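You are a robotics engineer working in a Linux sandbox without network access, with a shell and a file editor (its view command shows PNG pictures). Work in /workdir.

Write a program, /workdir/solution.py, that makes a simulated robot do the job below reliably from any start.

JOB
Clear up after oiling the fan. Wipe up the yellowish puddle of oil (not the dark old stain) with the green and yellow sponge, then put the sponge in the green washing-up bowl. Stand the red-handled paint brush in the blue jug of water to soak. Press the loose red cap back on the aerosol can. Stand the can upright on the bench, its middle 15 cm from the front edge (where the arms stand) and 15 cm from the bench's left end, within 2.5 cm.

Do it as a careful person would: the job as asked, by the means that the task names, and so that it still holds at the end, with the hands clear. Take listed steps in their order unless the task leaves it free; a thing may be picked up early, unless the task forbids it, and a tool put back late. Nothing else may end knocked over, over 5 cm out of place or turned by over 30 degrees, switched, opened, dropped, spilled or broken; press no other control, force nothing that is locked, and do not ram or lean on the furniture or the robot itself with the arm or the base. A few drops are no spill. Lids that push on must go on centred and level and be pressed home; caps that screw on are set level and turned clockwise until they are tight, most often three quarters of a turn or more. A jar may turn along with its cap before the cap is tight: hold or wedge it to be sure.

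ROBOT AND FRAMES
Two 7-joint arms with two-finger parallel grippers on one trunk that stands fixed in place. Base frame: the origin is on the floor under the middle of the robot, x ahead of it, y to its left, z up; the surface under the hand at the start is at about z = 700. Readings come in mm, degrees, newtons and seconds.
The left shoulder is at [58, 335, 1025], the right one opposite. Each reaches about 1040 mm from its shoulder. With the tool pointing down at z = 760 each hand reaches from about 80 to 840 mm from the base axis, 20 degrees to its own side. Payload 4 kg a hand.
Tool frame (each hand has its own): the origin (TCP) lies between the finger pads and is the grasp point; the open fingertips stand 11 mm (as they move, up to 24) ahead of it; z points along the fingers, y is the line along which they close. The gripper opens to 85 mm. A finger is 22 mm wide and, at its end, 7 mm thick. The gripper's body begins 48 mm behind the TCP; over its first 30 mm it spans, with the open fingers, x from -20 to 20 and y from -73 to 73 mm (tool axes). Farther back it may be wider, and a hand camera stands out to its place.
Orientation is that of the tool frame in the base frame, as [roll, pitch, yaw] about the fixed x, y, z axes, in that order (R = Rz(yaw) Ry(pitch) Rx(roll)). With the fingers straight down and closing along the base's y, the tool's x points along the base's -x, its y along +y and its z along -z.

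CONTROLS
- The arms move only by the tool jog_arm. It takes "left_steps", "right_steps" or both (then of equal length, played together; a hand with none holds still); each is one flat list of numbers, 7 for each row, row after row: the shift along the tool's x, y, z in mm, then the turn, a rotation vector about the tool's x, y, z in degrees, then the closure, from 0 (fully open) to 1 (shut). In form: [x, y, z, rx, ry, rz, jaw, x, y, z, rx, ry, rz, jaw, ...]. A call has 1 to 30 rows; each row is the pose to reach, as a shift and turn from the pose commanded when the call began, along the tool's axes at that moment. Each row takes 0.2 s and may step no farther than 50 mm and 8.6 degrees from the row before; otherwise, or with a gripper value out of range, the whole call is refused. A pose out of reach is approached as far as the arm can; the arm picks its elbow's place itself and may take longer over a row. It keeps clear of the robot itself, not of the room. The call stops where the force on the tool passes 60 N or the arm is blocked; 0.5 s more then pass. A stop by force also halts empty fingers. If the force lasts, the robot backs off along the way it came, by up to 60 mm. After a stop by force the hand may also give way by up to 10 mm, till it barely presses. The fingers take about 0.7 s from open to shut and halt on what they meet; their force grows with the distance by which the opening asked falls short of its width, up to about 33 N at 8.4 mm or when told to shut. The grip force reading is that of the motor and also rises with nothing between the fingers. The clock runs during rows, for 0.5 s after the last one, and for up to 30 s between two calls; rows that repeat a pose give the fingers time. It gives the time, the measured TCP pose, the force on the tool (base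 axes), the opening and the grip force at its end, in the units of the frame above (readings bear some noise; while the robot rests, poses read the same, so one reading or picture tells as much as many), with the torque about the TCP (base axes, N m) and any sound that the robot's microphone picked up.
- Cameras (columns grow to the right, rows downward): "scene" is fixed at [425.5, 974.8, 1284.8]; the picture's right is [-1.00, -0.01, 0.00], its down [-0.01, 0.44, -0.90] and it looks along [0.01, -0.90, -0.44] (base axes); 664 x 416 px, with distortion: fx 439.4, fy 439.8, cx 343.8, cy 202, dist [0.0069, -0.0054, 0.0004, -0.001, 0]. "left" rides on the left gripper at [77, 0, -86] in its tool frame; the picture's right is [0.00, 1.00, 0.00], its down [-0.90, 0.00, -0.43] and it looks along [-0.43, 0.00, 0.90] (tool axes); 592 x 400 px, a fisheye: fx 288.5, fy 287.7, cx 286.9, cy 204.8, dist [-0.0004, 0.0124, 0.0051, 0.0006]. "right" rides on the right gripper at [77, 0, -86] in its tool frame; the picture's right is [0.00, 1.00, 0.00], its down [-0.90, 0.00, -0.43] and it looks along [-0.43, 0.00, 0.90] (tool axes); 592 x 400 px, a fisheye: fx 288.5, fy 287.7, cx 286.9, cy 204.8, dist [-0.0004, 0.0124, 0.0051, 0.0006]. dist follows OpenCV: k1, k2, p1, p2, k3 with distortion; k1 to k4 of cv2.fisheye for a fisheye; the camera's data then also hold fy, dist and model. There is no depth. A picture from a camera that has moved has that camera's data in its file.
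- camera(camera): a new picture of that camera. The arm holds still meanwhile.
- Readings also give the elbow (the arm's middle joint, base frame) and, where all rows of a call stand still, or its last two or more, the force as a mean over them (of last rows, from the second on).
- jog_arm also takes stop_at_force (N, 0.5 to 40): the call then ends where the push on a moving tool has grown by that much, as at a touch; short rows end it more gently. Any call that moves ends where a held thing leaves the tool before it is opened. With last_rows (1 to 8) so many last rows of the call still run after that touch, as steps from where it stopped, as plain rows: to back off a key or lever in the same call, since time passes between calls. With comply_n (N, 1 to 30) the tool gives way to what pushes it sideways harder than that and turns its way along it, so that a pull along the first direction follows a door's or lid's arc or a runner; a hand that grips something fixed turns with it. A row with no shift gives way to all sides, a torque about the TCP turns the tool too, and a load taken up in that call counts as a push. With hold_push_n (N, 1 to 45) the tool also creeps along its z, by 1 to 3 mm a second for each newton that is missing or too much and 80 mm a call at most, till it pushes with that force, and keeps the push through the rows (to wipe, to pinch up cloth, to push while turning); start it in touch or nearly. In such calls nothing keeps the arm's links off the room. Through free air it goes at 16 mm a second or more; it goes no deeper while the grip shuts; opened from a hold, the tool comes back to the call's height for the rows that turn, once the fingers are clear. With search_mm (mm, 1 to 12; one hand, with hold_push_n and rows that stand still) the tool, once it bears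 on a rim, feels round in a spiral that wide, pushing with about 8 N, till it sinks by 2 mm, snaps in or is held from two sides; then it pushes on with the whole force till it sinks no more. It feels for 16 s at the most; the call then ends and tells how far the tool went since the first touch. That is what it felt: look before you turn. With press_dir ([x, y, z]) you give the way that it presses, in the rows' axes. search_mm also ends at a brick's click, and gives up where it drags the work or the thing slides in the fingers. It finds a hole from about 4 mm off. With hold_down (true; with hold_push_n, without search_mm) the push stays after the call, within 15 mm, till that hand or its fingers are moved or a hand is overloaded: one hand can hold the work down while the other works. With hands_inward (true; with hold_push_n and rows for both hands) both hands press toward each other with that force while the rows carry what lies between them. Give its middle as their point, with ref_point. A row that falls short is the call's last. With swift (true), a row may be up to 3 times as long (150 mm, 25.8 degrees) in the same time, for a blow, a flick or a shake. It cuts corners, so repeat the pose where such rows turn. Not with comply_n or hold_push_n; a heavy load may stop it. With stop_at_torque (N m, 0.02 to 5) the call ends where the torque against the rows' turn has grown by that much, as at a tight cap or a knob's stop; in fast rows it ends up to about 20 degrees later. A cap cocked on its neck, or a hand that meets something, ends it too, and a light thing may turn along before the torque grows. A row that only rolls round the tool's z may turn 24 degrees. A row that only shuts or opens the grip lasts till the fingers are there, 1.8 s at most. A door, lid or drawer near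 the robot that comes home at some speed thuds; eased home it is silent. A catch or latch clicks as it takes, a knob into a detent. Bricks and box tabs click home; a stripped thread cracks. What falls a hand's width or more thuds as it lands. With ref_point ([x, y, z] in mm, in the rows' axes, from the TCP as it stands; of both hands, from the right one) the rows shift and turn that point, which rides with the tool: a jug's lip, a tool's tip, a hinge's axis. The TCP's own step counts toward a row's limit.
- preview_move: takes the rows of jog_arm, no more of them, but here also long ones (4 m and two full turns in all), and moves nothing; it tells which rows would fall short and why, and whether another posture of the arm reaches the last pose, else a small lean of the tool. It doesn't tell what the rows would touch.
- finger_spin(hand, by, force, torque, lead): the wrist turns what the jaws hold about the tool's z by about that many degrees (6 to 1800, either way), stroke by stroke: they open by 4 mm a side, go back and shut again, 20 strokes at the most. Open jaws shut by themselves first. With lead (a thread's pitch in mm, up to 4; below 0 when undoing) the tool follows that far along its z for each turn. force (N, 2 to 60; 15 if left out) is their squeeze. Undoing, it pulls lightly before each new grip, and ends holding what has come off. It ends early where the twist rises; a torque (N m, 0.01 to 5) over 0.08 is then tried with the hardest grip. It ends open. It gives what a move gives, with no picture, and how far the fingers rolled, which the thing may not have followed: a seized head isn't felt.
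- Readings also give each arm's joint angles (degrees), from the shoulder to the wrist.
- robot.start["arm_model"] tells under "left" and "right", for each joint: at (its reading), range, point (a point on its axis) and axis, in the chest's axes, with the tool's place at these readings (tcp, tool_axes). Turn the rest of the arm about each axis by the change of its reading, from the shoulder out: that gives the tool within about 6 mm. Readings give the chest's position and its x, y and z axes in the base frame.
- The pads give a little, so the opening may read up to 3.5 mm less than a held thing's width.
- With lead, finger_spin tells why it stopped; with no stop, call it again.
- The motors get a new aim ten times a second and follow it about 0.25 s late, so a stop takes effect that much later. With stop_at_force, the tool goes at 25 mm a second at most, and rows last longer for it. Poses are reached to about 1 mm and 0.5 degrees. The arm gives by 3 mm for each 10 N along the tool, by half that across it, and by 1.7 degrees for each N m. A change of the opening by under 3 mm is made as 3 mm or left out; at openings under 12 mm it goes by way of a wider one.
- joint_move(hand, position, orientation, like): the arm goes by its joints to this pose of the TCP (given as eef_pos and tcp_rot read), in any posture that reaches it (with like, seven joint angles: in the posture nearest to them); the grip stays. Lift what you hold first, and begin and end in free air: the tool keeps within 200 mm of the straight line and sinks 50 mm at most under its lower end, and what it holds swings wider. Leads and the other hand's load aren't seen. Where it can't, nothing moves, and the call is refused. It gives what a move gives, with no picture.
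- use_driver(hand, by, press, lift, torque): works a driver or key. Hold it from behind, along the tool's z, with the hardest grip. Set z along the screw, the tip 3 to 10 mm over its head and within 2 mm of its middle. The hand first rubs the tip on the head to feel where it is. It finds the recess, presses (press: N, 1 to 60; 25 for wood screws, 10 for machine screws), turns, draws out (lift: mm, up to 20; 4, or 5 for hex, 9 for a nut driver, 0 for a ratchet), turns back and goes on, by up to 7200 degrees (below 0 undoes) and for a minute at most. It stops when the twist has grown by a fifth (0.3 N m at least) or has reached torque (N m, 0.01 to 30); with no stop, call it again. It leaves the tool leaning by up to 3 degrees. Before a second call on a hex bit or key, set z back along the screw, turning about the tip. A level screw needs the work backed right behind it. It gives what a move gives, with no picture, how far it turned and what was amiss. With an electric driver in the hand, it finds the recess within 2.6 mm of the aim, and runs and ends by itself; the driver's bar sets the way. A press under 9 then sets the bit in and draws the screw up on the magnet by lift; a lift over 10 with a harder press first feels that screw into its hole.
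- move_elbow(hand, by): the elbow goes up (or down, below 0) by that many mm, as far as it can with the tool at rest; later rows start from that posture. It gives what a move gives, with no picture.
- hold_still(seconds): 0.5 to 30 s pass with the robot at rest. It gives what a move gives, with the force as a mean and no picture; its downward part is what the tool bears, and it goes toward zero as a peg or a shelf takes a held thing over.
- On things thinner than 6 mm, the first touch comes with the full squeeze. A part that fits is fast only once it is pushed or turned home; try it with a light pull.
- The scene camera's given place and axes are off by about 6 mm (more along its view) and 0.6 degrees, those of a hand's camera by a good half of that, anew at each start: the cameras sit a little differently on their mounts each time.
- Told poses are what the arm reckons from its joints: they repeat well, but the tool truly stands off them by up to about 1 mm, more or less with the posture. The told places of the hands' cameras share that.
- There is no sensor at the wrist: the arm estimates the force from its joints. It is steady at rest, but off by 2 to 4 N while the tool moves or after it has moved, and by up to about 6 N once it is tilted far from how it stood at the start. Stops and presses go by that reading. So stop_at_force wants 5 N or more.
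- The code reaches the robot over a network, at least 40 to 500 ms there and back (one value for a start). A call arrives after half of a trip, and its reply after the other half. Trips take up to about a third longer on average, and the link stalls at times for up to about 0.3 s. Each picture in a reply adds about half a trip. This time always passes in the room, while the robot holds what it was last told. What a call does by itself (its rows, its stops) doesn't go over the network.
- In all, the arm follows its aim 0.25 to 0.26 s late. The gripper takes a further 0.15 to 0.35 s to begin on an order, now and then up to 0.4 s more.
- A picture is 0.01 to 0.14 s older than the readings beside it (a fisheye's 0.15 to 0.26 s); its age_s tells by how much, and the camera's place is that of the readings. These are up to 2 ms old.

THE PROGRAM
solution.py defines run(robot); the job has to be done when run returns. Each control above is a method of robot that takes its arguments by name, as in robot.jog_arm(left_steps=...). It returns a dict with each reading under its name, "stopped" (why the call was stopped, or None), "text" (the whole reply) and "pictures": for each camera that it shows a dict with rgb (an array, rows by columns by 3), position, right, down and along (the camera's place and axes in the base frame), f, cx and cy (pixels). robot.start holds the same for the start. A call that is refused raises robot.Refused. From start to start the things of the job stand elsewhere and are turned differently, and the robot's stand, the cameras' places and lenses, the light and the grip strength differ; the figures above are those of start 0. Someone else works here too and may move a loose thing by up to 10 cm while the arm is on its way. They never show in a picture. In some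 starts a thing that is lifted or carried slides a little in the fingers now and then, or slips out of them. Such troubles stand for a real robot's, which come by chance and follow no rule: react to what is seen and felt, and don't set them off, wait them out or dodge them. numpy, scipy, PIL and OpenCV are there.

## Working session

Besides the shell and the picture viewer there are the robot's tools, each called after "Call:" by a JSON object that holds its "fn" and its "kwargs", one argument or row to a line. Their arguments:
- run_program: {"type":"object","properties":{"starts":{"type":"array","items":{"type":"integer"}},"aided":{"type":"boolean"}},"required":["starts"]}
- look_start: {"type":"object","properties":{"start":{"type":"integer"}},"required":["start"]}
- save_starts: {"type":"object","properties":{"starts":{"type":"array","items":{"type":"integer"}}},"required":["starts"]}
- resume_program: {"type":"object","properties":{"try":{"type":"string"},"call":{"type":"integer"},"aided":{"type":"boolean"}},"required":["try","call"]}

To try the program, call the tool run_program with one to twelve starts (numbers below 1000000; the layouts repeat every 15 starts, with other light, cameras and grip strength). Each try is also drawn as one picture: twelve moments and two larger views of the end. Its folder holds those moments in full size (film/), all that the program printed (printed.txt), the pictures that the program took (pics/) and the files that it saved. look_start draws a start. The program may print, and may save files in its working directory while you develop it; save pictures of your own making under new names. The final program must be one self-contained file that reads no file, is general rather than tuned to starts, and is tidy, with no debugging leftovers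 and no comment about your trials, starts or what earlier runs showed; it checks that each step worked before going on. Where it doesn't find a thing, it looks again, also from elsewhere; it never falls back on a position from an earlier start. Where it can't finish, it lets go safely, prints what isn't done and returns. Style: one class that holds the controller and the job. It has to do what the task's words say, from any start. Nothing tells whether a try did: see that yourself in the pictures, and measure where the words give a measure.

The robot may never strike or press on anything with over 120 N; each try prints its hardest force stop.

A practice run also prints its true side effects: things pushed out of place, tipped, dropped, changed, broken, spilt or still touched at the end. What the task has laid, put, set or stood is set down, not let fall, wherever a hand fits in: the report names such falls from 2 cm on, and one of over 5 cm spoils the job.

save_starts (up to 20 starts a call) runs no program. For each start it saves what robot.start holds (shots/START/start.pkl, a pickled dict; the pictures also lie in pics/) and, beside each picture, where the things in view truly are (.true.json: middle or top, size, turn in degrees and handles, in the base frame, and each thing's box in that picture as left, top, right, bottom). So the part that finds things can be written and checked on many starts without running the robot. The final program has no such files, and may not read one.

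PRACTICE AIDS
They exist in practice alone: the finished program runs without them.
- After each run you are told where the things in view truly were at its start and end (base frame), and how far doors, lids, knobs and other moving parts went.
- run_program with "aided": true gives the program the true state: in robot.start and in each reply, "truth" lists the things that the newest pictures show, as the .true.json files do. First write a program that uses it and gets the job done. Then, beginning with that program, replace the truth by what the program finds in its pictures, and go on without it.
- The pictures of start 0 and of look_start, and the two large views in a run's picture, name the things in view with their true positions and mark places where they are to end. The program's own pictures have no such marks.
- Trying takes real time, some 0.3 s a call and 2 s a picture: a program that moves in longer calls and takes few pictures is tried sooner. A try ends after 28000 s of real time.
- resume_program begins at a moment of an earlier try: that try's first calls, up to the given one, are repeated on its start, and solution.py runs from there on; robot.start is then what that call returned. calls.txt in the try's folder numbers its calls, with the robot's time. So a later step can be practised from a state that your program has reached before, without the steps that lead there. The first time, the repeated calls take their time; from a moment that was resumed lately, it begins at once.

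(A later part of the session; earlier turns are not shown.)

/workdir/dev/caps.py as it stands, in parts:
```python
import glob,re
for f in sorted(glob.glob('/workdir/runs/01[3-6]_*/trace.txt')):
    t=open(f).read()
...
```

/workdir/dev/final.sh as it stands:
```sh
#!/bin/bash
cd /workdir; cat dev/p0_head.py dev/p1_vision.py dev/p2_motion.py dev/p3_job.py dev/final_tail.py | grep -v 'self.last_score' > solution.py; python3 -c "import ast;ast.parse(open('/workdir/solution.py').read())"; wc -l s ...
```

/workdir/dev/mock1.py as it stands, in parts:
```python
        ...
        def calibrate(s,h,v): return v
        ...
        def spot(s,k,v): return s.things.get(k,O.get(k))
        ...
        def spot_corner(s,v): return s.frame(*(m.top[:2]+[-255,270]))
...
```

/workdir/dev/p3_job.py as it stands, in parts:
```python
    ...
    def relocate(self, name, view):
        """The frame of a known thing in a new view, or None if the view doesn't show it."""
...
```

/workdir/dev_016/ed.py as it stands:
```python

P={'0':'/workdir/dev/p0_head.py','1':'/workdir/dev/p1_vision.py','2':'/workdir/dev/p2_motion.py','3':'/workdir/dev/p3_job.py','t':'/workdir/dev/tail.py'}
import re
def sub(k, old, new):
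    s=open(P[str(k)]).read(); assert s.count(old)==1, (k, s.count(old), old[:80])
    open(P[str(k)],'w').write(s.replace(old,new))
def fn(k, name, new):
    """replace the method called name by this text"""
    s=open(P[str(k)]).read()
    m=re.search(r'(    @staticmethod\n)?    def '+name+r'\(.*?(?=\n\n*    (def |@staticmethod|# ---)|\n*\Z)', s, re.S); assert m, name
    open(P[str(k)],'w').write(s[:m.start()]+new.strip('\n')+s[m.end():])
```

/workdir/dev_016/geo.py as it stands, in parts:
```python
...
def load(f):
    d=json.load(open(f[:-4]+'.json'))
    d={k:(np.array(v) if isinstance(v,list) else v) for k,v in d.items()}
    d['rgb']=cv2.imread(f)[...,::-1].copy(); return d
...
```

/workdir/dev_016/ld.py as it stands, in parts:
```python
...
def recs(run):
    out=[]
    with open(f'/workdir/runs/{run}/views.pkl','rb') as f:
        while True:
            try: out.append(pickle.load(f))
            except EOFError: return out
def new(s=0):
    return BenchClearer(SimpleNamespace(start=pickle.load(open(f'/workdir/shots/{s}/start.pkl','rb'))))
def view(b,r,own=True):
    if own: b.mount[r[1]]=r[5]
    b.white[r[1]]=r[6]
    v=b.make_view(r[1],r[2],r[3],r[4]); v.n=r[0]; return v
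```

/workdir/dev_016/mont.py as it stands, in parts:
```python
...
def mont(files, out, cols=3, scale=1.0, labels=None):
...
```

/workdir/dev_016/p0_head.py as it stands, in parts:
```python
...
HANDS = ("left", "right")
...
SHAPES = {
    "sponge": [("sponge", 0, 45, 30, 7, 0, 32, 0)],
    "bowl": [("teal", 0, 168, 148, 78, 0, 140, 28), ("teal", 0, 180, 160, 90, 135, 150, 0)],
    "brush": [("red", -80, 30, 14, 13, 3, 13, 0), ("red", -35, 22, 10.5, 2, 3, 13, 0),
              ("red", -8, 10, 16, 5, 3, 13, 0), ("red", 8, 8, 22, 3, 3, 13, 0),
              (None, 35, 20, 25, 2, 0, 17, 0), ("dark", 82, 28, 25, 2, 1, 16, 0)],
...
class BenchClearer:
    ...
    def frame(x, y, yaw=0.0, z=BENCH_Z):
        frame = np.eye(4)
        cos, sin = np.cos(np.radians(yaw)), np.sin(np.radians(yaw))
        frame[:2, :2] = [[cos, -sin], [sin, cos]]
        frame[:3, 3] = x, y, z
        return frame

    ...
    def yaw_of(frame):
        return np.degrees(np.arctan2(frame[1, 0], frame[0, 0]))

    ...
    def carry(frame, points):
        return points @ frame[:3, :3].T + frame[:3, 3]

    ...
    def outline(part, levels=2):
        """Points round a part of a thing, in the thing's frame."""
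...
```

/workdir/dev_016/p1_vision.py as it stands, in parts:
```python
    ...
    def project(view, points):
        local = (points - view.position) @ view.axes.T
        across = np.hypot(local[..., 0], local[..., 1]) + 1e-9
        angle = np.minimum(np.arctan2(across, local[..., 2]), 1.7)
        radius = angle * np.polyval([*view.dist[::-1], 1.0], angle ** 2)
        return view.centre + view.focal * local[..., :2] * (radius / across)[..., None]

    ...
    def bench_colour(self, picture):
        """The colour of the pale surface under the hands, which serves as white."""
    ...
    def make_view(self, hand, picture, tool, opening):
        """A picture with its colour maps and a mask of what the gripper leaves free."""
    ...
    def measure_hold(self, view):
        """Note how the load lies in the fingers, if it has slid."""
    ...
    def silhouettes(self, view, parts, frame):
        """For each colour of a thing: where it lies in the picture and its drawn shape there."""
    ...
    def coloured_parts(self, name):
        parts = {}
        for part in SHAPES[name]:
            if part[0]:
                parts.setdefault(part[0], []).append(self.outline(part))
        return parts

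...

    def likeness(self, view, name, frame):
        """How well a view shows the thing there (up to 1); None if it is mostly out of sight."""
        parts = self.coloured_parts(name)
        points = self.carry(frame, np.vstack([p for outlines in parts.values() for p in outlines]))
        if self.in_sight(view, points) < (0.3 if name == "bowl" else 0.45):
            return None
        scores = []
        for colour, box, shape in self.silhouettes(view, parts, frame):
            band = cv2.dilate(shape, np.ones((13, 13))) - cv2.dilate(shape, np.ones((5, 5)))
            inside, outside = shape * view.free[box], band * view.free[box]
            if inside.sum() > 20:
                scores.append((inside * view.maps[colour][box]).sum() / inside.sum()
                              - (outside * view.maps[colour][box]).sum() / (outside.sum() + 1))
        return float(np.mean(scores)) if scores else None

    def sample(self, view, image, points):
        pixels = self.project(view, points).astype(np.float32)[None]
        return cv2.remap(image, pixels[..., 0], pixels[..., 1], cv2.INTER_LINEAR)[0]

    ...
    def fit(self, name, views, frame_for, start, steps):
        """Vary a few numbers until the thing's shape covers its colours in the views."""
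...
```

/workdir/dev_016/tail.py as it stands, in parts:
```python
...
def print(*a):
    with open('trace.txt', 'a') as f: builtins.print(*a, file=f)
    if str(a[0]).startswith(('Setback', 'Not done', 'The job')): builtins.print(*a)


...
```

View /tmp/m.png

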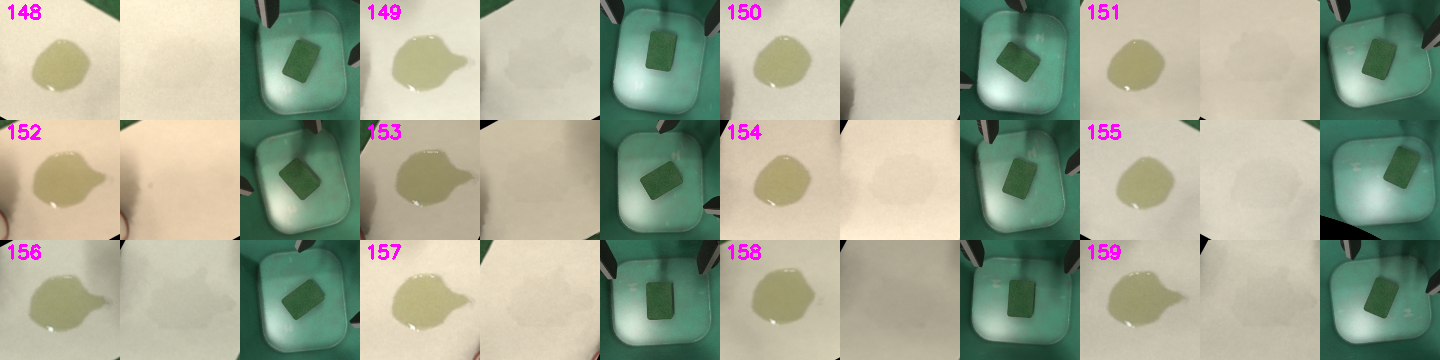

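View /tmp/m2.png

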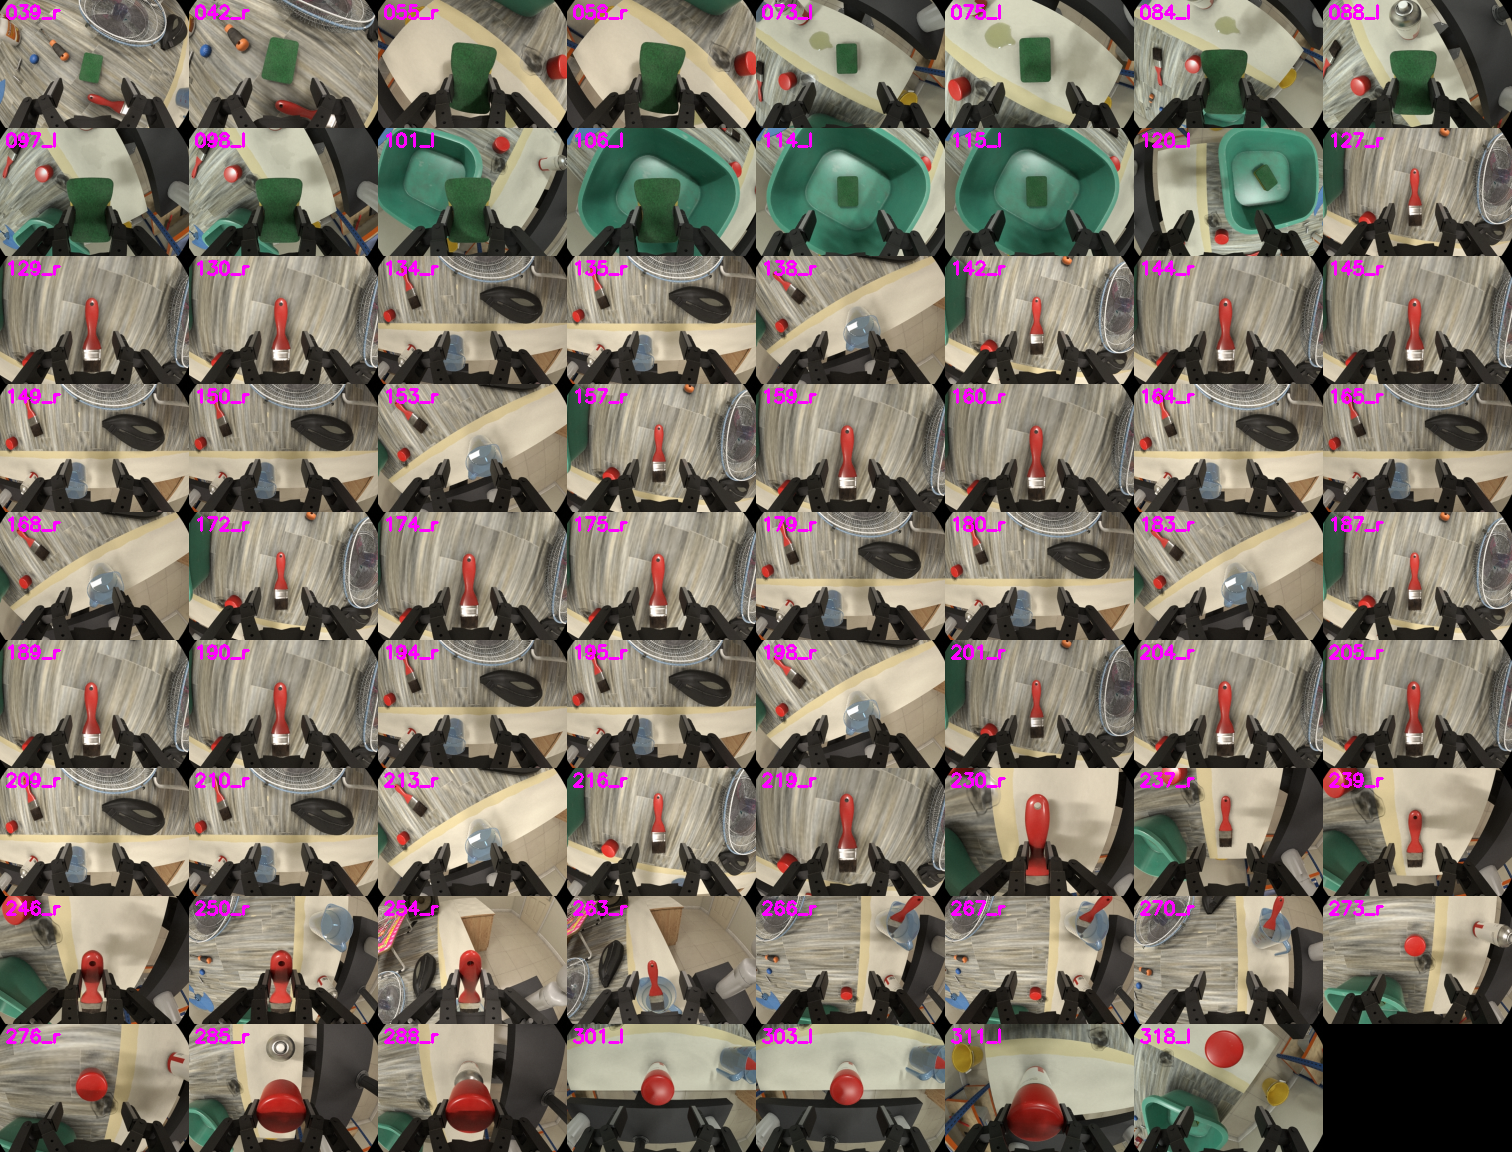

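```bash
cd /workdir; cat dev/ld.py; cat > dev/replay.py <<'E'
import sys,glob,os; sys.path.insert(0,'/workdir/dev')
from ld import *
def pic(f):
    p=json.load(open(f[:-3]+'json')); p['rgb']=cv2.imread(f)[...,::-1].copy(); p['position']=np.array(p['position']); return p
def toolof(p):
    A=np.array([p['right'],p['down'],p['along']]); a=np.radians(25.5)
    L=np.array([[0,1,0],[-np.cos(a),0,-np.sin(a)],[-np.sin(a),0,np.cos(a)]]); R=A.T@L
    T=np.eye(4); T[:3,:3]=R; T[:3,3]=p['position']-R@[77,0,-86]; return T
def setup(run):
    d=f'/workdir/runs/{run}/pics/'; b=new(0)
    b.white={h:b.bench_colour(pic(d+f'000_{h}.png')) for h in HANDS}; V=[]
    for h in HANDS:
        F=sorted(glob.glob(d+f'*_{h}.png'))[1:5]
        V+=b.calibrate(h,[b.make_view(h,pic(f),toolof(pic(f)),85) for f in F])
    b.corner=b.spot_corner(V)
    return b,V,lambda n,o:(lambda p:b.make_view(n.split('_')[1],p,toolof(p),o))(pic(d+n+'.png'))
if __name__=='__main__':
    b,V,get=setup('018_start156'); f=b.spot('brush',V); print(f[:2,3],b.yaw_of(f)); b.things['brush']=f
    ims=[]
    for n in ('129_right','144_right','159_right','219_right'):
        v=get(n,60); r=b.relocate('brush',v); print(n,None if r is None else r[:2,3])
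        mv=lambda x,y,yaw: b.frame(f[0,3]+x,f[1,3]+y,b.yaw_of(f)+yaw)
        g=mv(*b.fit('brush',[v],mv,[0,0,0],[5,5,4])); print(g[:2,3],b.yaw_of(g),b.likeness(v,'brush',g))
        for colour,box,shape in b.silhouettes(v,b.coloured_parts('brush'),g):
            band=cv2.dilate(shape,np.ones((13,13)))-cv2.dilate(shape,np.ones((5,5))); i,o=shape*v.free[box],band*v.free[box]
            print('  ',colour,shape.sum().round(),i.sum().round(),(i*v.maps[colour][box]).sum()/(i.sum()+1e-6),(o*v.maps[colour][box]).sum()/(o.sum()+1))
        im=np.ascontiguousarray(v.picture['rgb'][...,::-1]); im[v.free<.5]//=2
        for part in SHAPES['brush']: cv2.polylines(im,[cv2.convexHull(b.project(v,b.carry(g,b.outline(part))).astype(np.int32))],True,(255,0,255),1)
        ims.append(im[100:,180:400])
    mont(ims,'/tmp/m.png',4,1.5,['']*4)
E
python3 dev/replay.py
```

```text
import sys,pickle,json,time; sys.path.insert(0,'/workdir/dev')
from types import SimpleNamespace
exec(open('/workdir/dev/p0_head.py').read()+open('/workdir/dev/p1_vision.py').read()+open('/workdir/dev/p2_motion.py').read()+open('/workdir/dev/p3_job.py').read())
from mont import mont
np.set_printoptions(precision=2,suppress=True,linewidth=200)
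def recs(run):
    out=[]
    with open(f'/workdir/runs/{run}/views.pkl','rb') as f:
        while True:
            try: out.append(pickle.load(f))
            except EOFError: return out
def new(s=0):
    return BenchClearer(SimpleNamespace(start=pickle.load(open(f'/workdir/shots/{s}/start.pkl','rb'))))
def view(b,r,own=True):
    if own: b.mount[r[1]]=r[5]
    b.white[r[1]]=r[6]
    v=b.make_view(r[1],r[2],r[3],r[4]); v.n=r[0]; return v
[ 672.73 -192.27] -165.1808573515326
129_right [ 669.64 -193.3 ]
[ 669.64 -193.34] -165.3084415916286 0.5196440815925598
   red 5653.0 5653.0 0.9494787 0.07343705
   dark 2598.0 857.0 0.35259476 0.1893483
144_right [ 669.63 -193.36]
[ 669.64 -193.46] -165.55643989959788 0.5083491802215576
   red 5587.0 5587.0 0.94742984 0.08303943
   dark 2571.0 817.0 0.3434909 0.19118293
159_right [ 670.71 -193.65]
[ 670.65 -193.45] -165.3046365955849 0.5419613122940063
   red 5663.0 5663.0 0.9521553 0.072289325
   dark 2621.0 913.0 0.37952507 0.17546844
219_right [ 671.95 -193.1 ]
[ 671.95 -193.1 ] -165.49186051530057 0.726725161075592
   red 6343.0 6343.0 0.95157784 0.069370665
   dark 2797.0 2797.0 0.72247076 0.15122758
```

View /tmp/m.png

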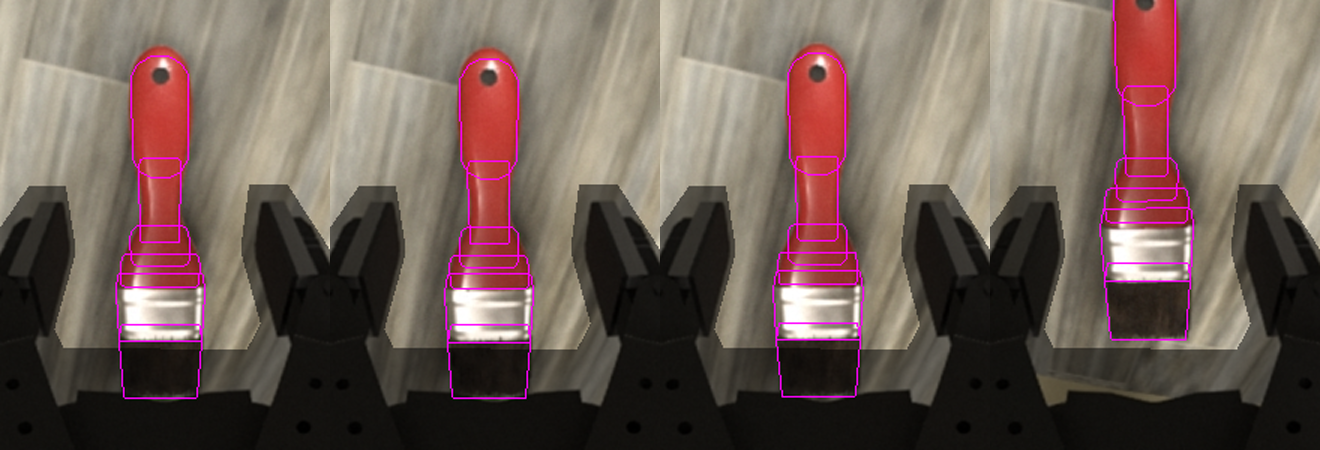

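```bash
cd /workdir/dev; cp p1_vision.py /tmp/p1_old.py; python3 - <<'E'
from ed import *
sub(1,'''        scores = []
        for colour, box, shape in self.silhouettes(view, parts, frame):
            band''','''        scores, shares = [], []
        for colour, box, shape in self.silhouettes(view, parts, frame):
            band''')
sub(1,'''(outside.sum() + 1))
        return float(np.mean(scores)) if scores else None''','''(outside.sum() + 1))
                shares.append(inside.sum() / shape.sum())
        return float(np.average(scores, weights=shares)) if scores else None''')
E
cat > regl.py <<'E'
import sys,glob,os; sys.path.insert(0,'/workdir/dev')
os.environ['OMP_NUM_THREADS']='1'
from ld import *
from multiprocessing import Pool
import textwrap,re
src=open('/tmp/p1_old.py').read(); m=src[src.index('    def likeness'):src.index('    def sample')]
exec(textwrap.dedent(m).replace('def likeness','def oldlike'))
def one(run):
    cv2.setNumThreads(1)
    b=new(0); out=[]; R=recs(run); b.corner=b.frame(200,460)
    for r in R:
        v=view(b,r)
        if r[8] and r[8][0]=='brush':
            res=[]
            for old in (1,0):
                b.load[r[1]]=r[8]
                if old: b.likeness=lambda *a: oldlike(b,*a)
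                else: del b.likeness
                b.measure_hold(v); res.append(Rotation.from_matrix((b.load[r[1]][1]@np.linalg.inv(r[8][1]))[:3,:3]).as_rotvec(degrees=True)[1].round(1) if b.load[r[1]] is not r[8] else None)
            b.load[r[1]]=None
            out.append(('held',run,r[0],res))
        elif 'brush' in r[7] and r[7]['brush'][2,2]>.9:
            f=r[7]['brush']; a,c=oldlike(b,v,'brush',f),b.likeness(v,'brush',f)
            if a is not None:
                near=np.linalg.norm(r[3][:3,3]-f[:3,3])<170
                if near:
                    mv=lambda x,y,yaw: b.frame(f[0,3]+x,f[1,3]+y,b.yaw_of(f)+yaw)
                    g=mv(*b.fit('brush',[v],mv,[0,0,0],[5,5,4])); a,c=oldlike(b,v,'brush',g),b.likeness(v,'brush',g)
                out.append(('near' if near else 'far',run,r[0],[a or 0,c or 0]))
    return out
if __name__=='__main__':
    runs=[os.path.basename(d) for d in sorted(glob.glob('/workdir/runs/01[3-6]_*'))]
    O=sum(Pool(6).map(one,runs),[])
    H=[o for o in O if o[0]=='held']; print('held',len(H),'changed',[(o[1],o[2],o[3]) for o in H if o[3][0]!=o[3][1]])
    for k in ('near','far'):
        A=np.array([o[3] for o in O if o[0]==k]); print(k,len(A)); print(np.percentile(A,[0,2,5,10,25,50,100],axis=0).T)
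        print([(o[1],o[2],np.round(o[3],2).tolist()) for o in O if o[0]==k and o[3][1]<o[3][0]-0.03 and o[3][1]<0.6][:10])
    print([(o[1],o[2],np.round(o[3],2).tolist()) for o in O if o[0]=='near' and o[3][0]<0.56])
E
time python3 regl.py; python3 replay.py | grep -v "^  "
```

```text
held 161 changed []
near 68
[[0.58 0.65 0.69 0.7  0.72 0.74 0.91]
 [0.69 0.69 0.7  0.7  0.73 0.75 0.91]]
[]
far 379
[[-0.06  0.38  0.47  0.58  0.76  0.81  0.96]
 [-0.06  0.43  0.52  0.63  0.76  0.81  0.96]]
[('013_start95', 71, [0.46, 0.25])]
[]
[ 672.73 -192.27] -165.1808573515326
129_right [ 669.64 -193.34]
[ 669.64 -193.34] -165.3084415916286 0.6991668939590454
144_right [ 669.64 -193.46]
[ 669.64 -193.46] -165.55643989959788 0.6926689147949219
159_right [ 670.65 -193.45]
[ 670.65 -193.45] -165.3046365955849 0.7053259015083313
219_right [ 671.95 -193.1 ]
[ 671.95 -193.1 ] -165.49186051530057 0.726725161075592
real	0m31.005s
user	0m55.276s
sys	0m5.215s
```

```bash
cd /workdir; dev/final.sh; diff solution.py dev_016/final_018.py; cp solution.py dev_016/final_019.py
```

```text
1476 solution.py
390c390
<         scores, shares = [], []
---
>         scores = []
397,398c397
<                 shares.append(inside.sum() / shape.sum())
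<         return float(np.average(scores, weights=shares)) if scores else None
---
>         return float(np.mean(scores)) if scores else None
```

Call:
{"fn": "run_program", "kwargs": {
  "starts": [160,161,162,163,164,165,166,167,168,169,170,171]
}}

```text
start 160: the program ran to its end; ended at 359 s after 217 calls; force stops 0; side effects: none; picture: runs/019_start160/film.png
truly, at the start (base frame, mm): sponge middle [784.0, -280.0, 716.0]; washing up bowl middle [747.0, 237.0, 775.0], turned 2.0 degrees; paint brush middle [600.0, -178.0, 708.0], turned 122.0 degrees; measuring jug middle [356.0, -484.0, 772.0], turned 30.0 degrees; penetrating oil can middle [435.0, -107.0, 781.0], turned -51.0 degrees; clear left end of the bench top [475.0, 130.0, 700.0], turned -90.0 degrees; lid middle [540.0, -20.0, 723.0], turned -90.0 degrees
truly, at the end (base frame, mm): sponge middle [746.0, 231.0, 720.0]; washing up bowl middle [747.0, 237.0, 775.0], turned 3.0 degrees; paint brush middle [337.0, -511.0, 800.0], turned 74.0 degrees; measuring jug middle [356.0, -484.0, 772.0], turned 30.0 degrees; penetrating oil can middle [370.0, 252.0, 781.0], turned -51.0 degrees; clear left end of the bench top [475.0, 130.0, 700.0], turned -90.0 degrees; lid middle [370.0, 252.0, 853.0], turned -101.0 degrees; fourth rim clip of the small front guard middle [697.0, -423.0, 779.0], turned to 70.0 degrees (shut 0.0, open 70.0); fifth rim clip of the small front guard middle [705.0, -654.0, 779.0], turned to 70.0 degrees (shut 0.0, open 70.0); black sling bag middle [581.0, -696.0, 722.0]
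truly, parts that move: fourth rim clip of the small front guard turns from 0 (shut) to 70 (open) degrees: 70 at the start, 70 to 70 on the way, 70 at the end; fifth rim clip of the small front guard turns from 0 (shut) to 70 (open) degrees: 70 at the start, 70 to 70 on the way, 70 at the end; third rim clip of the small front guard turns from 0 (shut) to 70 (open) degrees: 70 at the start, 70 to 70 on the way, 70 at the end; second rim clip of the small front guard turns from 0 (shut) to 70 (open) degrees: 70 at the start, 70 to 70 on the way, 70 at the end
Setback: the brush slipped out of the right hand
The job is done.

start 161: the program ran to its end; ended at 378 s after 207 calls; force stops 0; side effects: none; picture: runs/019_start161/film.png
truly, at the start (base frame, mm): sponge middle [554.0, 110.0, 716.0]; washing up bowl middle [740.0, 223.0, 775.0], turned -2.0 degrees; paint brush middle [682.0, -174.0, 708.0], turned -2.0 degrees; measuring jug middle [336.0, -301.0, 772.0], turned -94.0 degrees; penetrating oil can middle [283.0, -116.0, 781.0], turned -159.0 degrees; clear left end of the bench top [475.0, 130.0, 700.0], turned -90.0 degrees; fourth rim clip of the small front guard middle [697.0, -423.0, 779.0], turned to 70.0 degrees (shut 0.0, open 70.0); lid middle [540.0, -20.0, 723.0], turned -90.0 degrees
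truly, at the end (base frame, mm): sponge middle [711.0, 226.0, 720.0]; washing up bowl middle [740.0, 223.0, 775.0], turned -2.0 degrees; paint brush middle [339.0, -306.0, 800.0], turned 98.0 degrees; measuring jug middle [336.0, -301.0, 772.0], turned -94.0 degrees; penetrating oil can middle [371.0, 252.0, 781.0], turned -158.0 degrees; clear left end of the bench top [475.0, 130.0, 700.0], turned -90.0 degrees; lid middle [371.0, 252.0, 853.0], turned -124.0 degrees; fourth rim clip of the small front guard middle [697.0, -423.0, 779.0], turned to 70.0 degrees (shut 0.0, open 70.0); fifth rim clip of the small front guard middle [705.0, -654.0, 779.0], turned to 70.0 degrees (shut 0.0, open 70.0); black sling bag middle [581.0, -696.0, 722.0]
truly, parts that move: fourth rim clip of the small front guard turns from 0 (shut) to 70 (open) degrees: 70 at the start, 70 to 70 on the way, 70 at the end; fifth rim clip of the small front guard turns from 0 (shut) to 70 (open) degrees: 70 at the start, 70 to 70 on the way, 70 at the end; third rim clip of the small front guard turns from 0 (shut) to 70 (open) degrees: 70 at the start, 70 to 70 on the way, 70 at the end
Setback: the brush slipped out of the right hand
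The job is done.

start 162: the program ran to its end; ended at 349 s after 189 calls; force stops 0; side effects: none; picture: runs/019_start162/film.png
truly, at the start (base frame, mm): sponge middle [671.0, -285.0, 716.0]; washing up bowl middle [821.0, 126.0, 775.0], turned -180.0 degrees; paint brush middle [679.0, -172.0, 708.0], turned 0.0 degrees; measuring jug middle [507.0, -355.0, 772.0], turned 21.0 degrees; penetrating oil can middle [349.0, -111.0, 781.0], turned 46.0 degrees; clear left end of the bench top [475.0, 130.0, 700.0], turned -90.0 degrees; lid middle [540.0, -20.0, 723.0], turned -90.0 degrees
truly, at the end (base frame, mm): sponge middle [793.0, 129.0, 720.0]; washing up bowl middle [821.0, 126.0, 775.0], turned -180.0 degrees; paint brush middle [502.0, -341.0, 803.0], turned -116.0 degrees; measuring jug middle [507.0, -355.0, 772.0], turned 21.0 degrees; penetrating oil can middle [370.0, 251.0, 781.0], turned 46.0 degrees; clear left end of the bench top [475.0, 130.0, 700.0], turned -90.0 degrees; lid middle [370.0, 251.0, 853.0], turned -128.0 degrees; fourth rim clip of the small front guard middle [697.0, -423.0, 779.0], turned to 70.0 degrees (shut 0.0, open 70.0); fifth rim clip of the small front guard middle [705.0, -654.0, 779.0], turned to 70.0 degrees (shut 0.0, open 70.0); black sling bag middle [581.0, -696.0, 722.0]
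truly, parts that move: fourth rim clip of the small front guard turns from 0 (shut) to 70 (open) degrees: 70 at the start, 70 to 70 on the way, 70 at the end; fifth rim clip of the small front guard turns from 0 (shut) to 70 (open) degrees: 70 at the start, 70 to 70 on the way, 70 at the end; third rim clip of the small front guard turns from 0 (shut) to 70 (open) degrees: 70 at the start, 70 to 70 on the way, 70 at the end; first rim clip of the small front guard turns from 0 (shut) to 70 (open) degrees: 70 at the start, 70 to 70 on the way, 70 at the end; left leg of the lap table turns from 0 (shut) to 97 (open) degrees: -0 at the start, -0 to -0 on the way, -0 at the end
The job is done.

start 163: the program ran to its end; ended at 291 s after 172 calls; force stops 0; side effects: none; picture: runs/019_start163/film.png
truly, at the start (base frame, mm): sponge middle [757.0, -160.0, 716.0]; washing up bowl middle [684.0, 212.0, 775.0], turned -174.0 degrees; paint brush middle [598.0, -241.0, 708.0], turned 88.0 degrees; measuring jug middle [285.0, -474.0, 772.0], turned 79.0 degrees; penetrating oil can middle [351.0, -169.0, 781.0], turned -171.0 degrees; clear left end of the bench top [475.0, 80.0, 700.0], turned -90.0 degrees
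truly, at the end (base frame, mm): sponge middle [684.0, 186.0, 720.0]; washing up bowl middle [684.0, 212.0, 775.0], turned -174.0 degrees; paint brush middle [277.0, -513.0, 802.0], turned 83.0 degrees; measuring jug middle [285.0, -474.0, 772.0], turned 79.0 degrees; penetrating oil can middle [371.0, 200.0, 781.0], turned -171.0 degrees; clear left end of the bench top [475.0, 80.0, 700.0], turned -90.0 degrees; fourth rim clip of the small front guard middle [697.0, -473.0, 779.0], turned to 70.0 degrees (shut 0.0, open 70.0); lid middle [371.0, 200.0, 853.0], turned -87.0 degrees; fifth rim clip of the small front guard middle [705.0, -704.0, 779.0], turned to 70.0 degrees (shut 0.0, open 70.0); black sling bag middle [581.0, -746.0, 722.0]
truly, parts that move: fourth rim clip of the small front guard turns from 0 (shut) to 70 (open) degrees: 70 at the start, 70 to 70 on the way, 70 at the end; fifth rim clip of the small front guard turns from 0 (shut) to 70 (open) degrees: 70 at the start, 70 to 70 on the way, 70 at the end; third rim clip of the small front guard turns from 0 (shut) to 70 (open) degrees: 70 at the start, 70 to 70 on the way, 70 at the end
The job is done.

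start 164: the program ran to its end; ended at 321 s after 185 calls; force stops 0; side effects: none; picture: runs/019_start164/film.png
truly, at the start (base frame, mm): sponge middle [819.0, -134.0, 716.0]; washing up bowl middle [856.0, 208.0, 775.0], turned 171.0 degrees; paint brush middle [728.0, -228.0, 708.0], turned -13.0 degrees; measuring jug middle [426.0, -542.0, 772.0], turned -56.0 degrees; penetrating oil can middle [458.0, -91.0, 781.0], turned 49.0 degrees; clear left end of the bench top [525.0, 130.0, 700.0], turned -90.0 degrees; lid middle [590.0, -20.0, 723.0], turned -90.0 degrees
truly, at the end (base frame, mm): sponge middle [829.0, 214.0, 720.0]; washing up bowl middle [856.0, 208.0, 775.0], turned 171.0 degrees; paint brush middle [415.0, -550.0, 801.0], turned 82.0 degrees; measuring jug middle [426.0, -542.0, 772.0], turned -56.0 degrees; penetrating oil can middle [421.0, 248.0, 781.0], turned 50.0 degrees; clear left end of the bench top [525.0, 130.0, 700.0], turned -90.0 degrees; lid middle [421.0, 248.0, 853.0], turned -82.0 degrees; fourth rim clip of the small front guard middle [747.0, -423.0, 779.0], turned to 70.0 degrees (shut 0.0, open 70.0); black sling bag middle [631.0, -696.0, 722.0]; fifth rim clip of the small front guard middle [755.0, -654.0, 779.0], turned to 70.0 degrees (shut 0.0, open 70.0)
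truly, parts that move: fourth rim clip of the small front guard turns from 0 (shut) to 70 (open) degrees: 70 at the start, 70 to 70 on the way, 70 at the end; fifth rim clip of the small front guard turns from 0 (shut) to 70 (open) degrees: 70 at the start, 70 to 70 on the way, 70 at the end; third rim clip of the small front guard turns from 0 (shut) to 70 (open) degrees: 70 at the start, 70 to 70 on the way, 70 at the end
The job is done.

start 165: the program ran to its end; ended at 344 s after 193 calls; force stops 0; side effects: none; picture: runs/019_start165/film.png
truly, at the start (base frame, mm): sponge middle [726.0, -188.0, 716.0]; washing up bowl middle [666.0, 276.0, 775.0], turned -5.0 degrees; paint brush middle [561.0, -172.0, 708.0], turned 76.0 degrees; measuring jug middle [313.0, -190.0, 772.0], turned 163.0 degrees; penetrating oil can middle [441.0, -35.0, 781.0], turned -79.0 degrees; clear left end of the bench top [475.0, 180.0, 700.0], turned -90.0 degrees
truly, at the end (base frame, mm): sponge middle [663.0, 278.0, 720.0]; washing up bowl middle [666.0, 276.0, 775.0], turned -5.0 degrees; paint brush middle [336.0, -213.0, 801.0], turned 109.0 degrees; measuring jug middle [313.0, -190.0, 772.0], turned 163.0 degrees; penetrating oil can middle [370.0, 304.0, 781.0], turned -78.0 degrees; clear left end of the bench top [475.0, 180.0, 700.0], turned -90.0 degrees; lid middle [370.0, 304.0, 853.0], turned -80.0 degrees; fifth rim clip of the small front guard middle [705.0, -604.0, 779.0], turned to 70.0 degrees (shut 0.0, open 70.0); black sling bag middle [581.0, -646.0, 722.0]; fourth rim clip of the small front guard middle [697.0, -373.0, 779.0], turned to 70.0 degrees (shut 0.0, open 70.0)
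truly, parts that move: fifth rim clip of the small front guard turns from 0 (shut) to 70 (open) degrees: 70 at the start, 70 to 70 on the way, 70 at the end; fourth rim clip of the small front guard turns from 0 (shut) to 70 (open) degrees: 70 at the start, 70 to 70 on the way, 70 at the end; third rim clip of the small front guard turns from 0 (shut) to 70 (open) degrees: 70 at the start, 70 to 70 on the way, 70 at the end
The job is done.

start 166: the program ran to its end; ended at 366 s after 183 calls; force stops 0; side effects: none; picture: runs/019_start166/film.png
truly, at the start (base frame, mm): sponge middle [747.0, -282.0, 716.0]; washing up bowl middle [871.0, 189.0, 775.0], turned 102.0 degrees; paint brush middle [648.0, -246.0, 708.0], turned -140.0 degrees; measuring jug middle [386.0, -356.0, 772.0], turned 25.0 degrees; penetrating oil can middle [489.0, -152.0, 781.0], turned 167.0 degrees; clear left end of the bench top [525.0, 80.0, 700.0], turned -90.0 degrees
truly, at the end (base frame, mm): washing up bowl middle [871.0, 189.0, 775.0], turned 102.0 degrees; paint brush middle [375.0, -383.0, 802.0], turned 100.0 degrees; measuring jug middle [386.0, -356.0, 772.0], turned 25.0 degrees; penetrating oil can middle [423.0, 201.0, 781.0], turned 166.0 degrees; clear left end of the bench top [525.0, 80.0, 700.0], turned -90.0 degrees; lid middle [423.0, 201.0, 853.0], turned -95.0 degrees; fourth rim clip of the small front guard middle [747.0, -473.0, 779.0], turned to 70.0 degrees (shut 0.0, open 70.0); black sling bag middle [631.0, -746.0, 722.0]; fifth rim clip of the small front guard middle [755.0, -704.0, 779.0], turned to 70.0 degrees (shut 0.0, open 70.0)
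truly, parts that move: fourth rim clip of the small front guard turns from 0 (shut) to 70 (open) degrees: 70 at the start, 70 to 70 on the way, 70 at the end; fifth rim clip of the small front guard turns from 0 (shut) to 70 (open) degrees: 70 at the start, 70 to 70 on the way, 70 at the end; third rim clip of the small front guard turns from 0 (shut) to 70 (open) degrees: 70 at the start, 70 to 70 on the way, 70 at the end
The job is done.

start 167: the program ran to its end; ended at 307 s after 174 calls; force stops 0; side effects: none; picture: runs/019_start167/film.png
truly, at the start (base frame, mm): sponge middle [574.0, -256.0, 716.0]; washing up bowl middle [753.0, 234.0, 775.0], turned -167.0 degrees; paint brush middle [679.0, -153.0, 708.0], turned 173.0 degrees; measuring jug middle [381.0, -378.0, 772.0], turned 161.0 degrees; penetrating oil can middle [410.0, -80.0, 781.0], turned -19.0 degrees; clear left end of the bench top [475.0, 130.0, 700.0], turned -90.0 degrees
truly, at the end (base frame, mm): sponge middle [730.0, 226.0, 720.0]; washing up bowl middle [753.0, 234.0, 775.0], turned -167.0 degrees; paint brush middle [402.0, -402.0, 800.0], turned 110.0 degrees; measuring jug middle [381.0, -378.0, 772.0], turned 161.0 degrees; penetrating oil can middle [369.0, 253.0, 781.0], turned -17.0 degrees; clear left end of the bench top [475.0, 130.0, 700.0], turned -90.0 degrees; lid middle [369.0, 253.0, 853.0], turned -81.0 degrees; fourth rim clip of the small front guard middle [697.0, -423.0, 779.0], turned to 70.0 degrees (shut 0.0, open 70.0); fifth rim clip of the small front guard middle [705.0, -654.0, 779.0], turned to 70.0 degrees (shut 0.0, open 70.0); black sling bag middle [581.0, -696.0, 722.0]
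truly, parts that move: fourth rim clip of the small front guard turns from 0 (shut) to 70 (open) degrees: 70 at the start, 70 to 70 on the way, 70 at the end; fifth rim clip of the small front guard turns from 0 (shut) to 70 (open) degrees: 70 at the start, 70 to 70 on the way, 70 at the end; third rim clip of the small front guard turns from 0 (shut) to 70 (open) degrees: 70 at the start, 70 to 70 on the way, 70 at the end
The job is done.

start 168: the program ran to its end; ended at 344 s after 198 calls; force stops 0; side effects: none; picture: runs/019_start168/film.png
truly, at the start (base frame, mm): sponge middle [859.0, -4.0, 716.0]; washing up bowl middle [778.0, 207.0, 775.0], turned 1.0 degrees; paint brush middle [691.0, -125.0, 708.0], turned 157.0 degrees; measuring jug middle [360.0, -498.0, 772.0], turned 77.0 degrees; penetrating oil can middle [430.0, -38.0, 781.0], turned -165.0 degrees; clear left end of the bench top [475.0, 180.0, 700.0], turned -90.0 degrees; lid middle [540.0, 30.0, 723.0], turned -90.0 degrees
truly, at the end (base frame, mm): sponge middle [774.0, 210.0, 720.0]; washing up bowl middle [778.0, 207.0, 775.0], turned 1.0 degrees; paint brush middle [351.0, -536.0, 801.0], turned 79.0 degrees; measuring jug middle [360.0, -498.0, 772.0], turned 77.0 degrees; penetrating oil can middle [372.0, 297.0, 781.0], turned -165.0 degrees; clear left end of the bench top [475.0, 180.0, 700.0], turned -90.0 degrees; lid middle [372.0, 297.0, 853.0], turned -95.0 degrees; fifth rim clip of the small front guard middle [705.0, -604.0, 779.0], turned to 70.0 degrees (shut 0.0, open 70.0); black sling bag middle [581.0, -646.0, 722.0]; fourth rim clip of the small front guard middle [697.0, -373.0, 779.0], turned to 70.0 degrees (shut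 0.0, open 70.0)
truly, parts that move: fifth rim clip of the small front guard turns from 0 (shut) to 70 (open) degrees: 70 at the start, 70 to 70 on the way, 70 at the end; fourth rim clip of the small front guard turns from 0 (shut) to 70 (open) degrees: 70 at the start, 70 to 70 on the way, 70 at the end; third rim clip of the small front guard turns from 0 (shut) to 70 (open) degrees: 70 at the start, 70 to 70 on the way, 70 at the end; spray bottle trigger turns from 0 (shut) to 20 (open) degrees: -0 at the start, -0 to -0 on the way, -0 at the end
The job is done.

start 169: the program ran to its end; ended at 325 s after 165 calls; force stops 0; side effects: none; picture: runs/019_start169/film.png
truly, at the start (base frame, mm): sponge middle [638.0, -92.0, 716.0]; washing up bowl middle [833.0, 305.0, 775.0], turned 9.0 degrees; paint brush middle [660.0, -180.0, 708.0], turned 5.0 degrees; measuring jug middle [522.0, -334.0, 772.0], turned -170.0 degrees; penetrating oil can middle [405.0, -55.0, 781.0], turned 131.0 degrees; clear left end of the bench top [525.0, 180.0, 700.0], turned -90.0 degrees; lid middle [590.0, 30.0, 723.0], turned -90.0 degrees
truly, at the end (base frame, mm): sponge middle [829.0, 307.0, 720.0]; washing up bowl middle [833.0, 305.0, 775.0], turned 9.0 degrees; paint brush middle [545.0, -313.0, 801.0], turned -117.0 degrees; measuring jug middle [522.0, -333.0, 772.0], turned -170.0 degrees; penetrating oil can middle [421.0, 299.0, 781.0], turned 132.0 degrees; clear left end of the bench top [525.0, 180.0, 700.0], turned -90.0 degrees; lid middle [421.0, 299.0, 853.0], turned -92.0 degrees; black sling bag middle [631.0, -646.0, 722.0]; fifth rim clip of the small front guard middle [755.0, -604.0, 779.0], turned to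 70.0 degrees (shut 0.0, open 70.0); fourth rim clip of the small front guard middle [747.0, -373.0, 779.0], turned to 70.0 degrees (shut 0.0, open 70.0)
truly, parts that move: fifth rim clip of the small front guard turns from 0 (shut) to 70 (open) degrees: 70 at the start, 70 to 70 on the way, 70 at the end; fourth rim clip of the small front guard turns from 0 (shut) to 70 (open) degrees: 70 at the start, 70 to 70 on the way, 70 at the end; third rim clip of the small front guard turns from 0 (shut) to 70 (open) degrees: 70 at the start, 70 to 70 on the way, 70 at the end; left leg of the lap table turns from 0 (shut) to 97 (open) degrees: -0 at the start, -0 to -0 on the way, -0 at the end; first rim clip of the small front guard turns from 0 (shut) to 70 (open) degrees: 70 at the start, 70 to 70 on the way, 70 at the end
The job is done.

start 170: the program ran to its end; ended at 284 s after 171 calls; force stops 0; side effects: none; picture: runs/019_start170/film.png
truly, at the start (base frame, mm): sponge middle [612.0, -194.0, 716.0]; washing up bowl middle [863.0, 53.0, 775.0], turned 94.0 degrees; paint brush middle [660.0, -280.0, 708.0], turned 5.0 degrees; measuring jug middle [340.0, -377.0, 772.0], turned 105.0 degrees; penetrating oil can middle [450.0, -170.0, 781.0], turned -90.0 degrees; clear left end of the bench top [525.0, 80.0, 700.0], turned -90.0 degrees; fourth rim clip of the small front guard middle [747.0, -473.0, 779.0], turned to 70.0 degrees (shut 0.0, open 70.0)
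truly, at the end (base frame, mm): sponge middle [857.0, 78.0, 720.0]; washing up bowl middle [863.0, 53.0, 775.0], turned 94.0 degrees; paint brush middle [350.0, -372.0, 801.0], turned -112.0 degrees; measuring jug middle [340.0, -377.0, 772.0], turned 105.0 degrees; penetrating oil can middle [420.0, 199.0, 781.0], turned -90.0 degrees; clear left end of the bench top [525.0, 80.0, 700.0], turned -90.0 degrees; lid middle [420.0, 199.0, 853.0], turned -94.0 degrees; fourth rim clip of the small front guard middle [747.0, -473.0, 779.0], turned to 70.0 degrees (shut 0.0, open 70.0); black sling bag middle [631.0, -746.0, 722.0]; fifth rim clip of the small front guard middle [755.0, -704.0, 779.0], turned to 70.0 degrees (shut 0.0, open 70.0)
truly, parts that move: fourth rim clip of the small front guard turns from 0 (shut) to 70 (open) degrees: 70 at the start, 70 to 70 on the way, 70 at the end; fifth rim clip of the small front guard turns from 0 (shut) to 70 (open) degrees: 70 at the start, 70 to 70 on the way, 70 at the end; third rim clip of the small front guard turns from 0 (shut) to 70 (open) degrees: 70 at the start, 70 to 70 on the way, 70 at the end
The job is done.

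start 171: the program ran to its end; ended at 335 s after 194 calls; force stops 0; side effects: none; picture: runs/019_start171/film.png
truly, at the start (base frame, mm): sponge middle [830.0, -247.0, 716.0]; washing up bowl middle [728.0, 248.0, 775.0], turned -174.0 degrees; paint brush middle [672.0, -191.0, 708.0], turned -165.0 degrees; measuring jug middle [361.0, -380.0, 772.0], turned 123.0 degrees; penetrating oil can middle [301.0, -94.0, 781.0], turned -112.0 degrees; clear left end of the bench top [475.0, 130.0, 700.0], turned -90.0 degrees; fourth rim clip of the small front guard middle [697.0, -423.0, 779.0], turned to 70.0 degrees (shut 0.0, open 70.0); lid middle [540.0, -20.0, 723.0], turned -90.0 degrees
truly, at the end (base frame, mm): sponge middle [726.0, 250.0, 720.0]; washing up bowl middle [728.0, 248.0, 775.0], turned -174.0 degrees; paint brush middle [366.0, -413.0, 800.0], turned 80.0 degrees; measuring jug middle [361.0, -380.0, 772.0], turned 123.0 degrees; penetrating oil can middle [370.0, 248.0, 781.0], turned -112.0 degrees; clear left end of the bench top [475.0, 130.0, 700.0], turned -90.0 degrees; lid middle [370.0, 248.0, 853.0], turned 166.0 degrees; fourth rim clip of the small front guard middle [697.0, -423.0, 779.0], turned to 70.0 degrees (shut 0.0, open 70.0); fifth rim clip of the small front guard middle [705.0, -654.0, 779.0], turned to 70.0 degrees (shut 0.0, open 70.0); black sling bag middle [581.0, -696.0, 722.0]
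truly, parts that move: fourth rim clip of the small front guard turns from 0 (shut) to 70 (open) degrees: 70 at the start, 70 to 70 on the way, 70 at the end; fifth rim clip of the small front guard turns from 0 (shut) to 70 (open) degrees: 70 at the start, 70 to 70 on the way, 70 at the end; third rim clip of the small front guard turns from 0 (shut) to 70 (open) degrees: 70 at the start, 70 to 70 on the way, 70 at the end
The job is done.
```

```bash
cd /workdir; python3 dev/verify.py 019; cmp solution.py runs/019_start171/solution.py && echo same; python3 - <<'E'
import sys,glob,os; sys.path.insert(0,'dev')
from ld import *
ims=[];lab=[]
for n in range(160,172):
    im=cv2.imread(f'runs/019_start{n}/film.png'); ims.append(cv2.resize(im[600:1000,:640],(480,300))); lab.append(str(n))
mont(ims,'/tmp/m2.png',3,1,lab)
ims=[];lab=[]
for n in (160,161):
    F=[f for f in sorted(glob.glob(f'runs/019_start{n}/pics/*right.png')) if int(os.path.basename(f)[:3])>80][:16]
    F+=[F[-1]]*(16-len(F))
    ims+=[cv2.imread(f) for f in F]; lab+=[f'{n}:'+os.path.basename(f)[:3] for f in F]
mont(ims,'/tmp/m3.png',8,0.32,lab)
# held can: height of the camera in the last left views tells whether it slid
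for n in range(160,172):
    F=sorted(glob.glob(f'runs/019_start{n}/pics/*left.json'))[-5:]
    print(n,[np.round(json.load(open(f))['position']).astype(int).tolist() for f in F])
E
```

```text
same
160 [[437, -109, 1027], [515, -111, 1029], [514, -110, 1028], [448, 250, 957], [372, 250, 1026]]
161 [[564, 221, 1080], [359, -118, 1029], [359, -118, 1030], [444, 252, 956], [366, 252, 1026]]
162 [[351, -112, 1026], [389, -179, 1029], [389, -179, 1029], [409, 186, 956], [372, 252, 1028]]
163 [[512, 338, 1080], [427, -171, 1029], [428, -170, 1029], [447, 196, 956], [370, 196, 1026]]
164 [[534, -90, 1006], [533, -90, 1029], [533, -87, 1028], [496, 252, 956], [419, 252, 1027]]
165 [[437, -38, 1027], [515, -38, 1030], [515, -39, 1028], [443, 304, 956], [366, 300, 1026]]
166 [[566, -156, 1006], [565, -156, 1028], [566, -156, 1028], [499, 198, 956], [421, 198, 1027]]
167 [[408, -84, 1028], [486, -84, 1028], [486, -83, 1028], [445, 249, 957], [368, 249, 1026]]
168 [[425, -38, 1027], [494, -77, 1029], [494, -79, 1028], [436, 259, 957], [370, 296, 1027]]
169 [[406, -53, 1027], [485, -55, 1030], [485, -54, 1029], [498, 299, 957], [420, 301, 1027]]
170 [[447, -170, 1028], [514, -210, 1029], [515, -210, 1029], [484, 164, 956], [417, 201, 1027]]
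171 [[298, -96, 1027], [297, -172, 1030], [297, -173, 1028], [369, 170, 955], [370, 248, 1027]]
```

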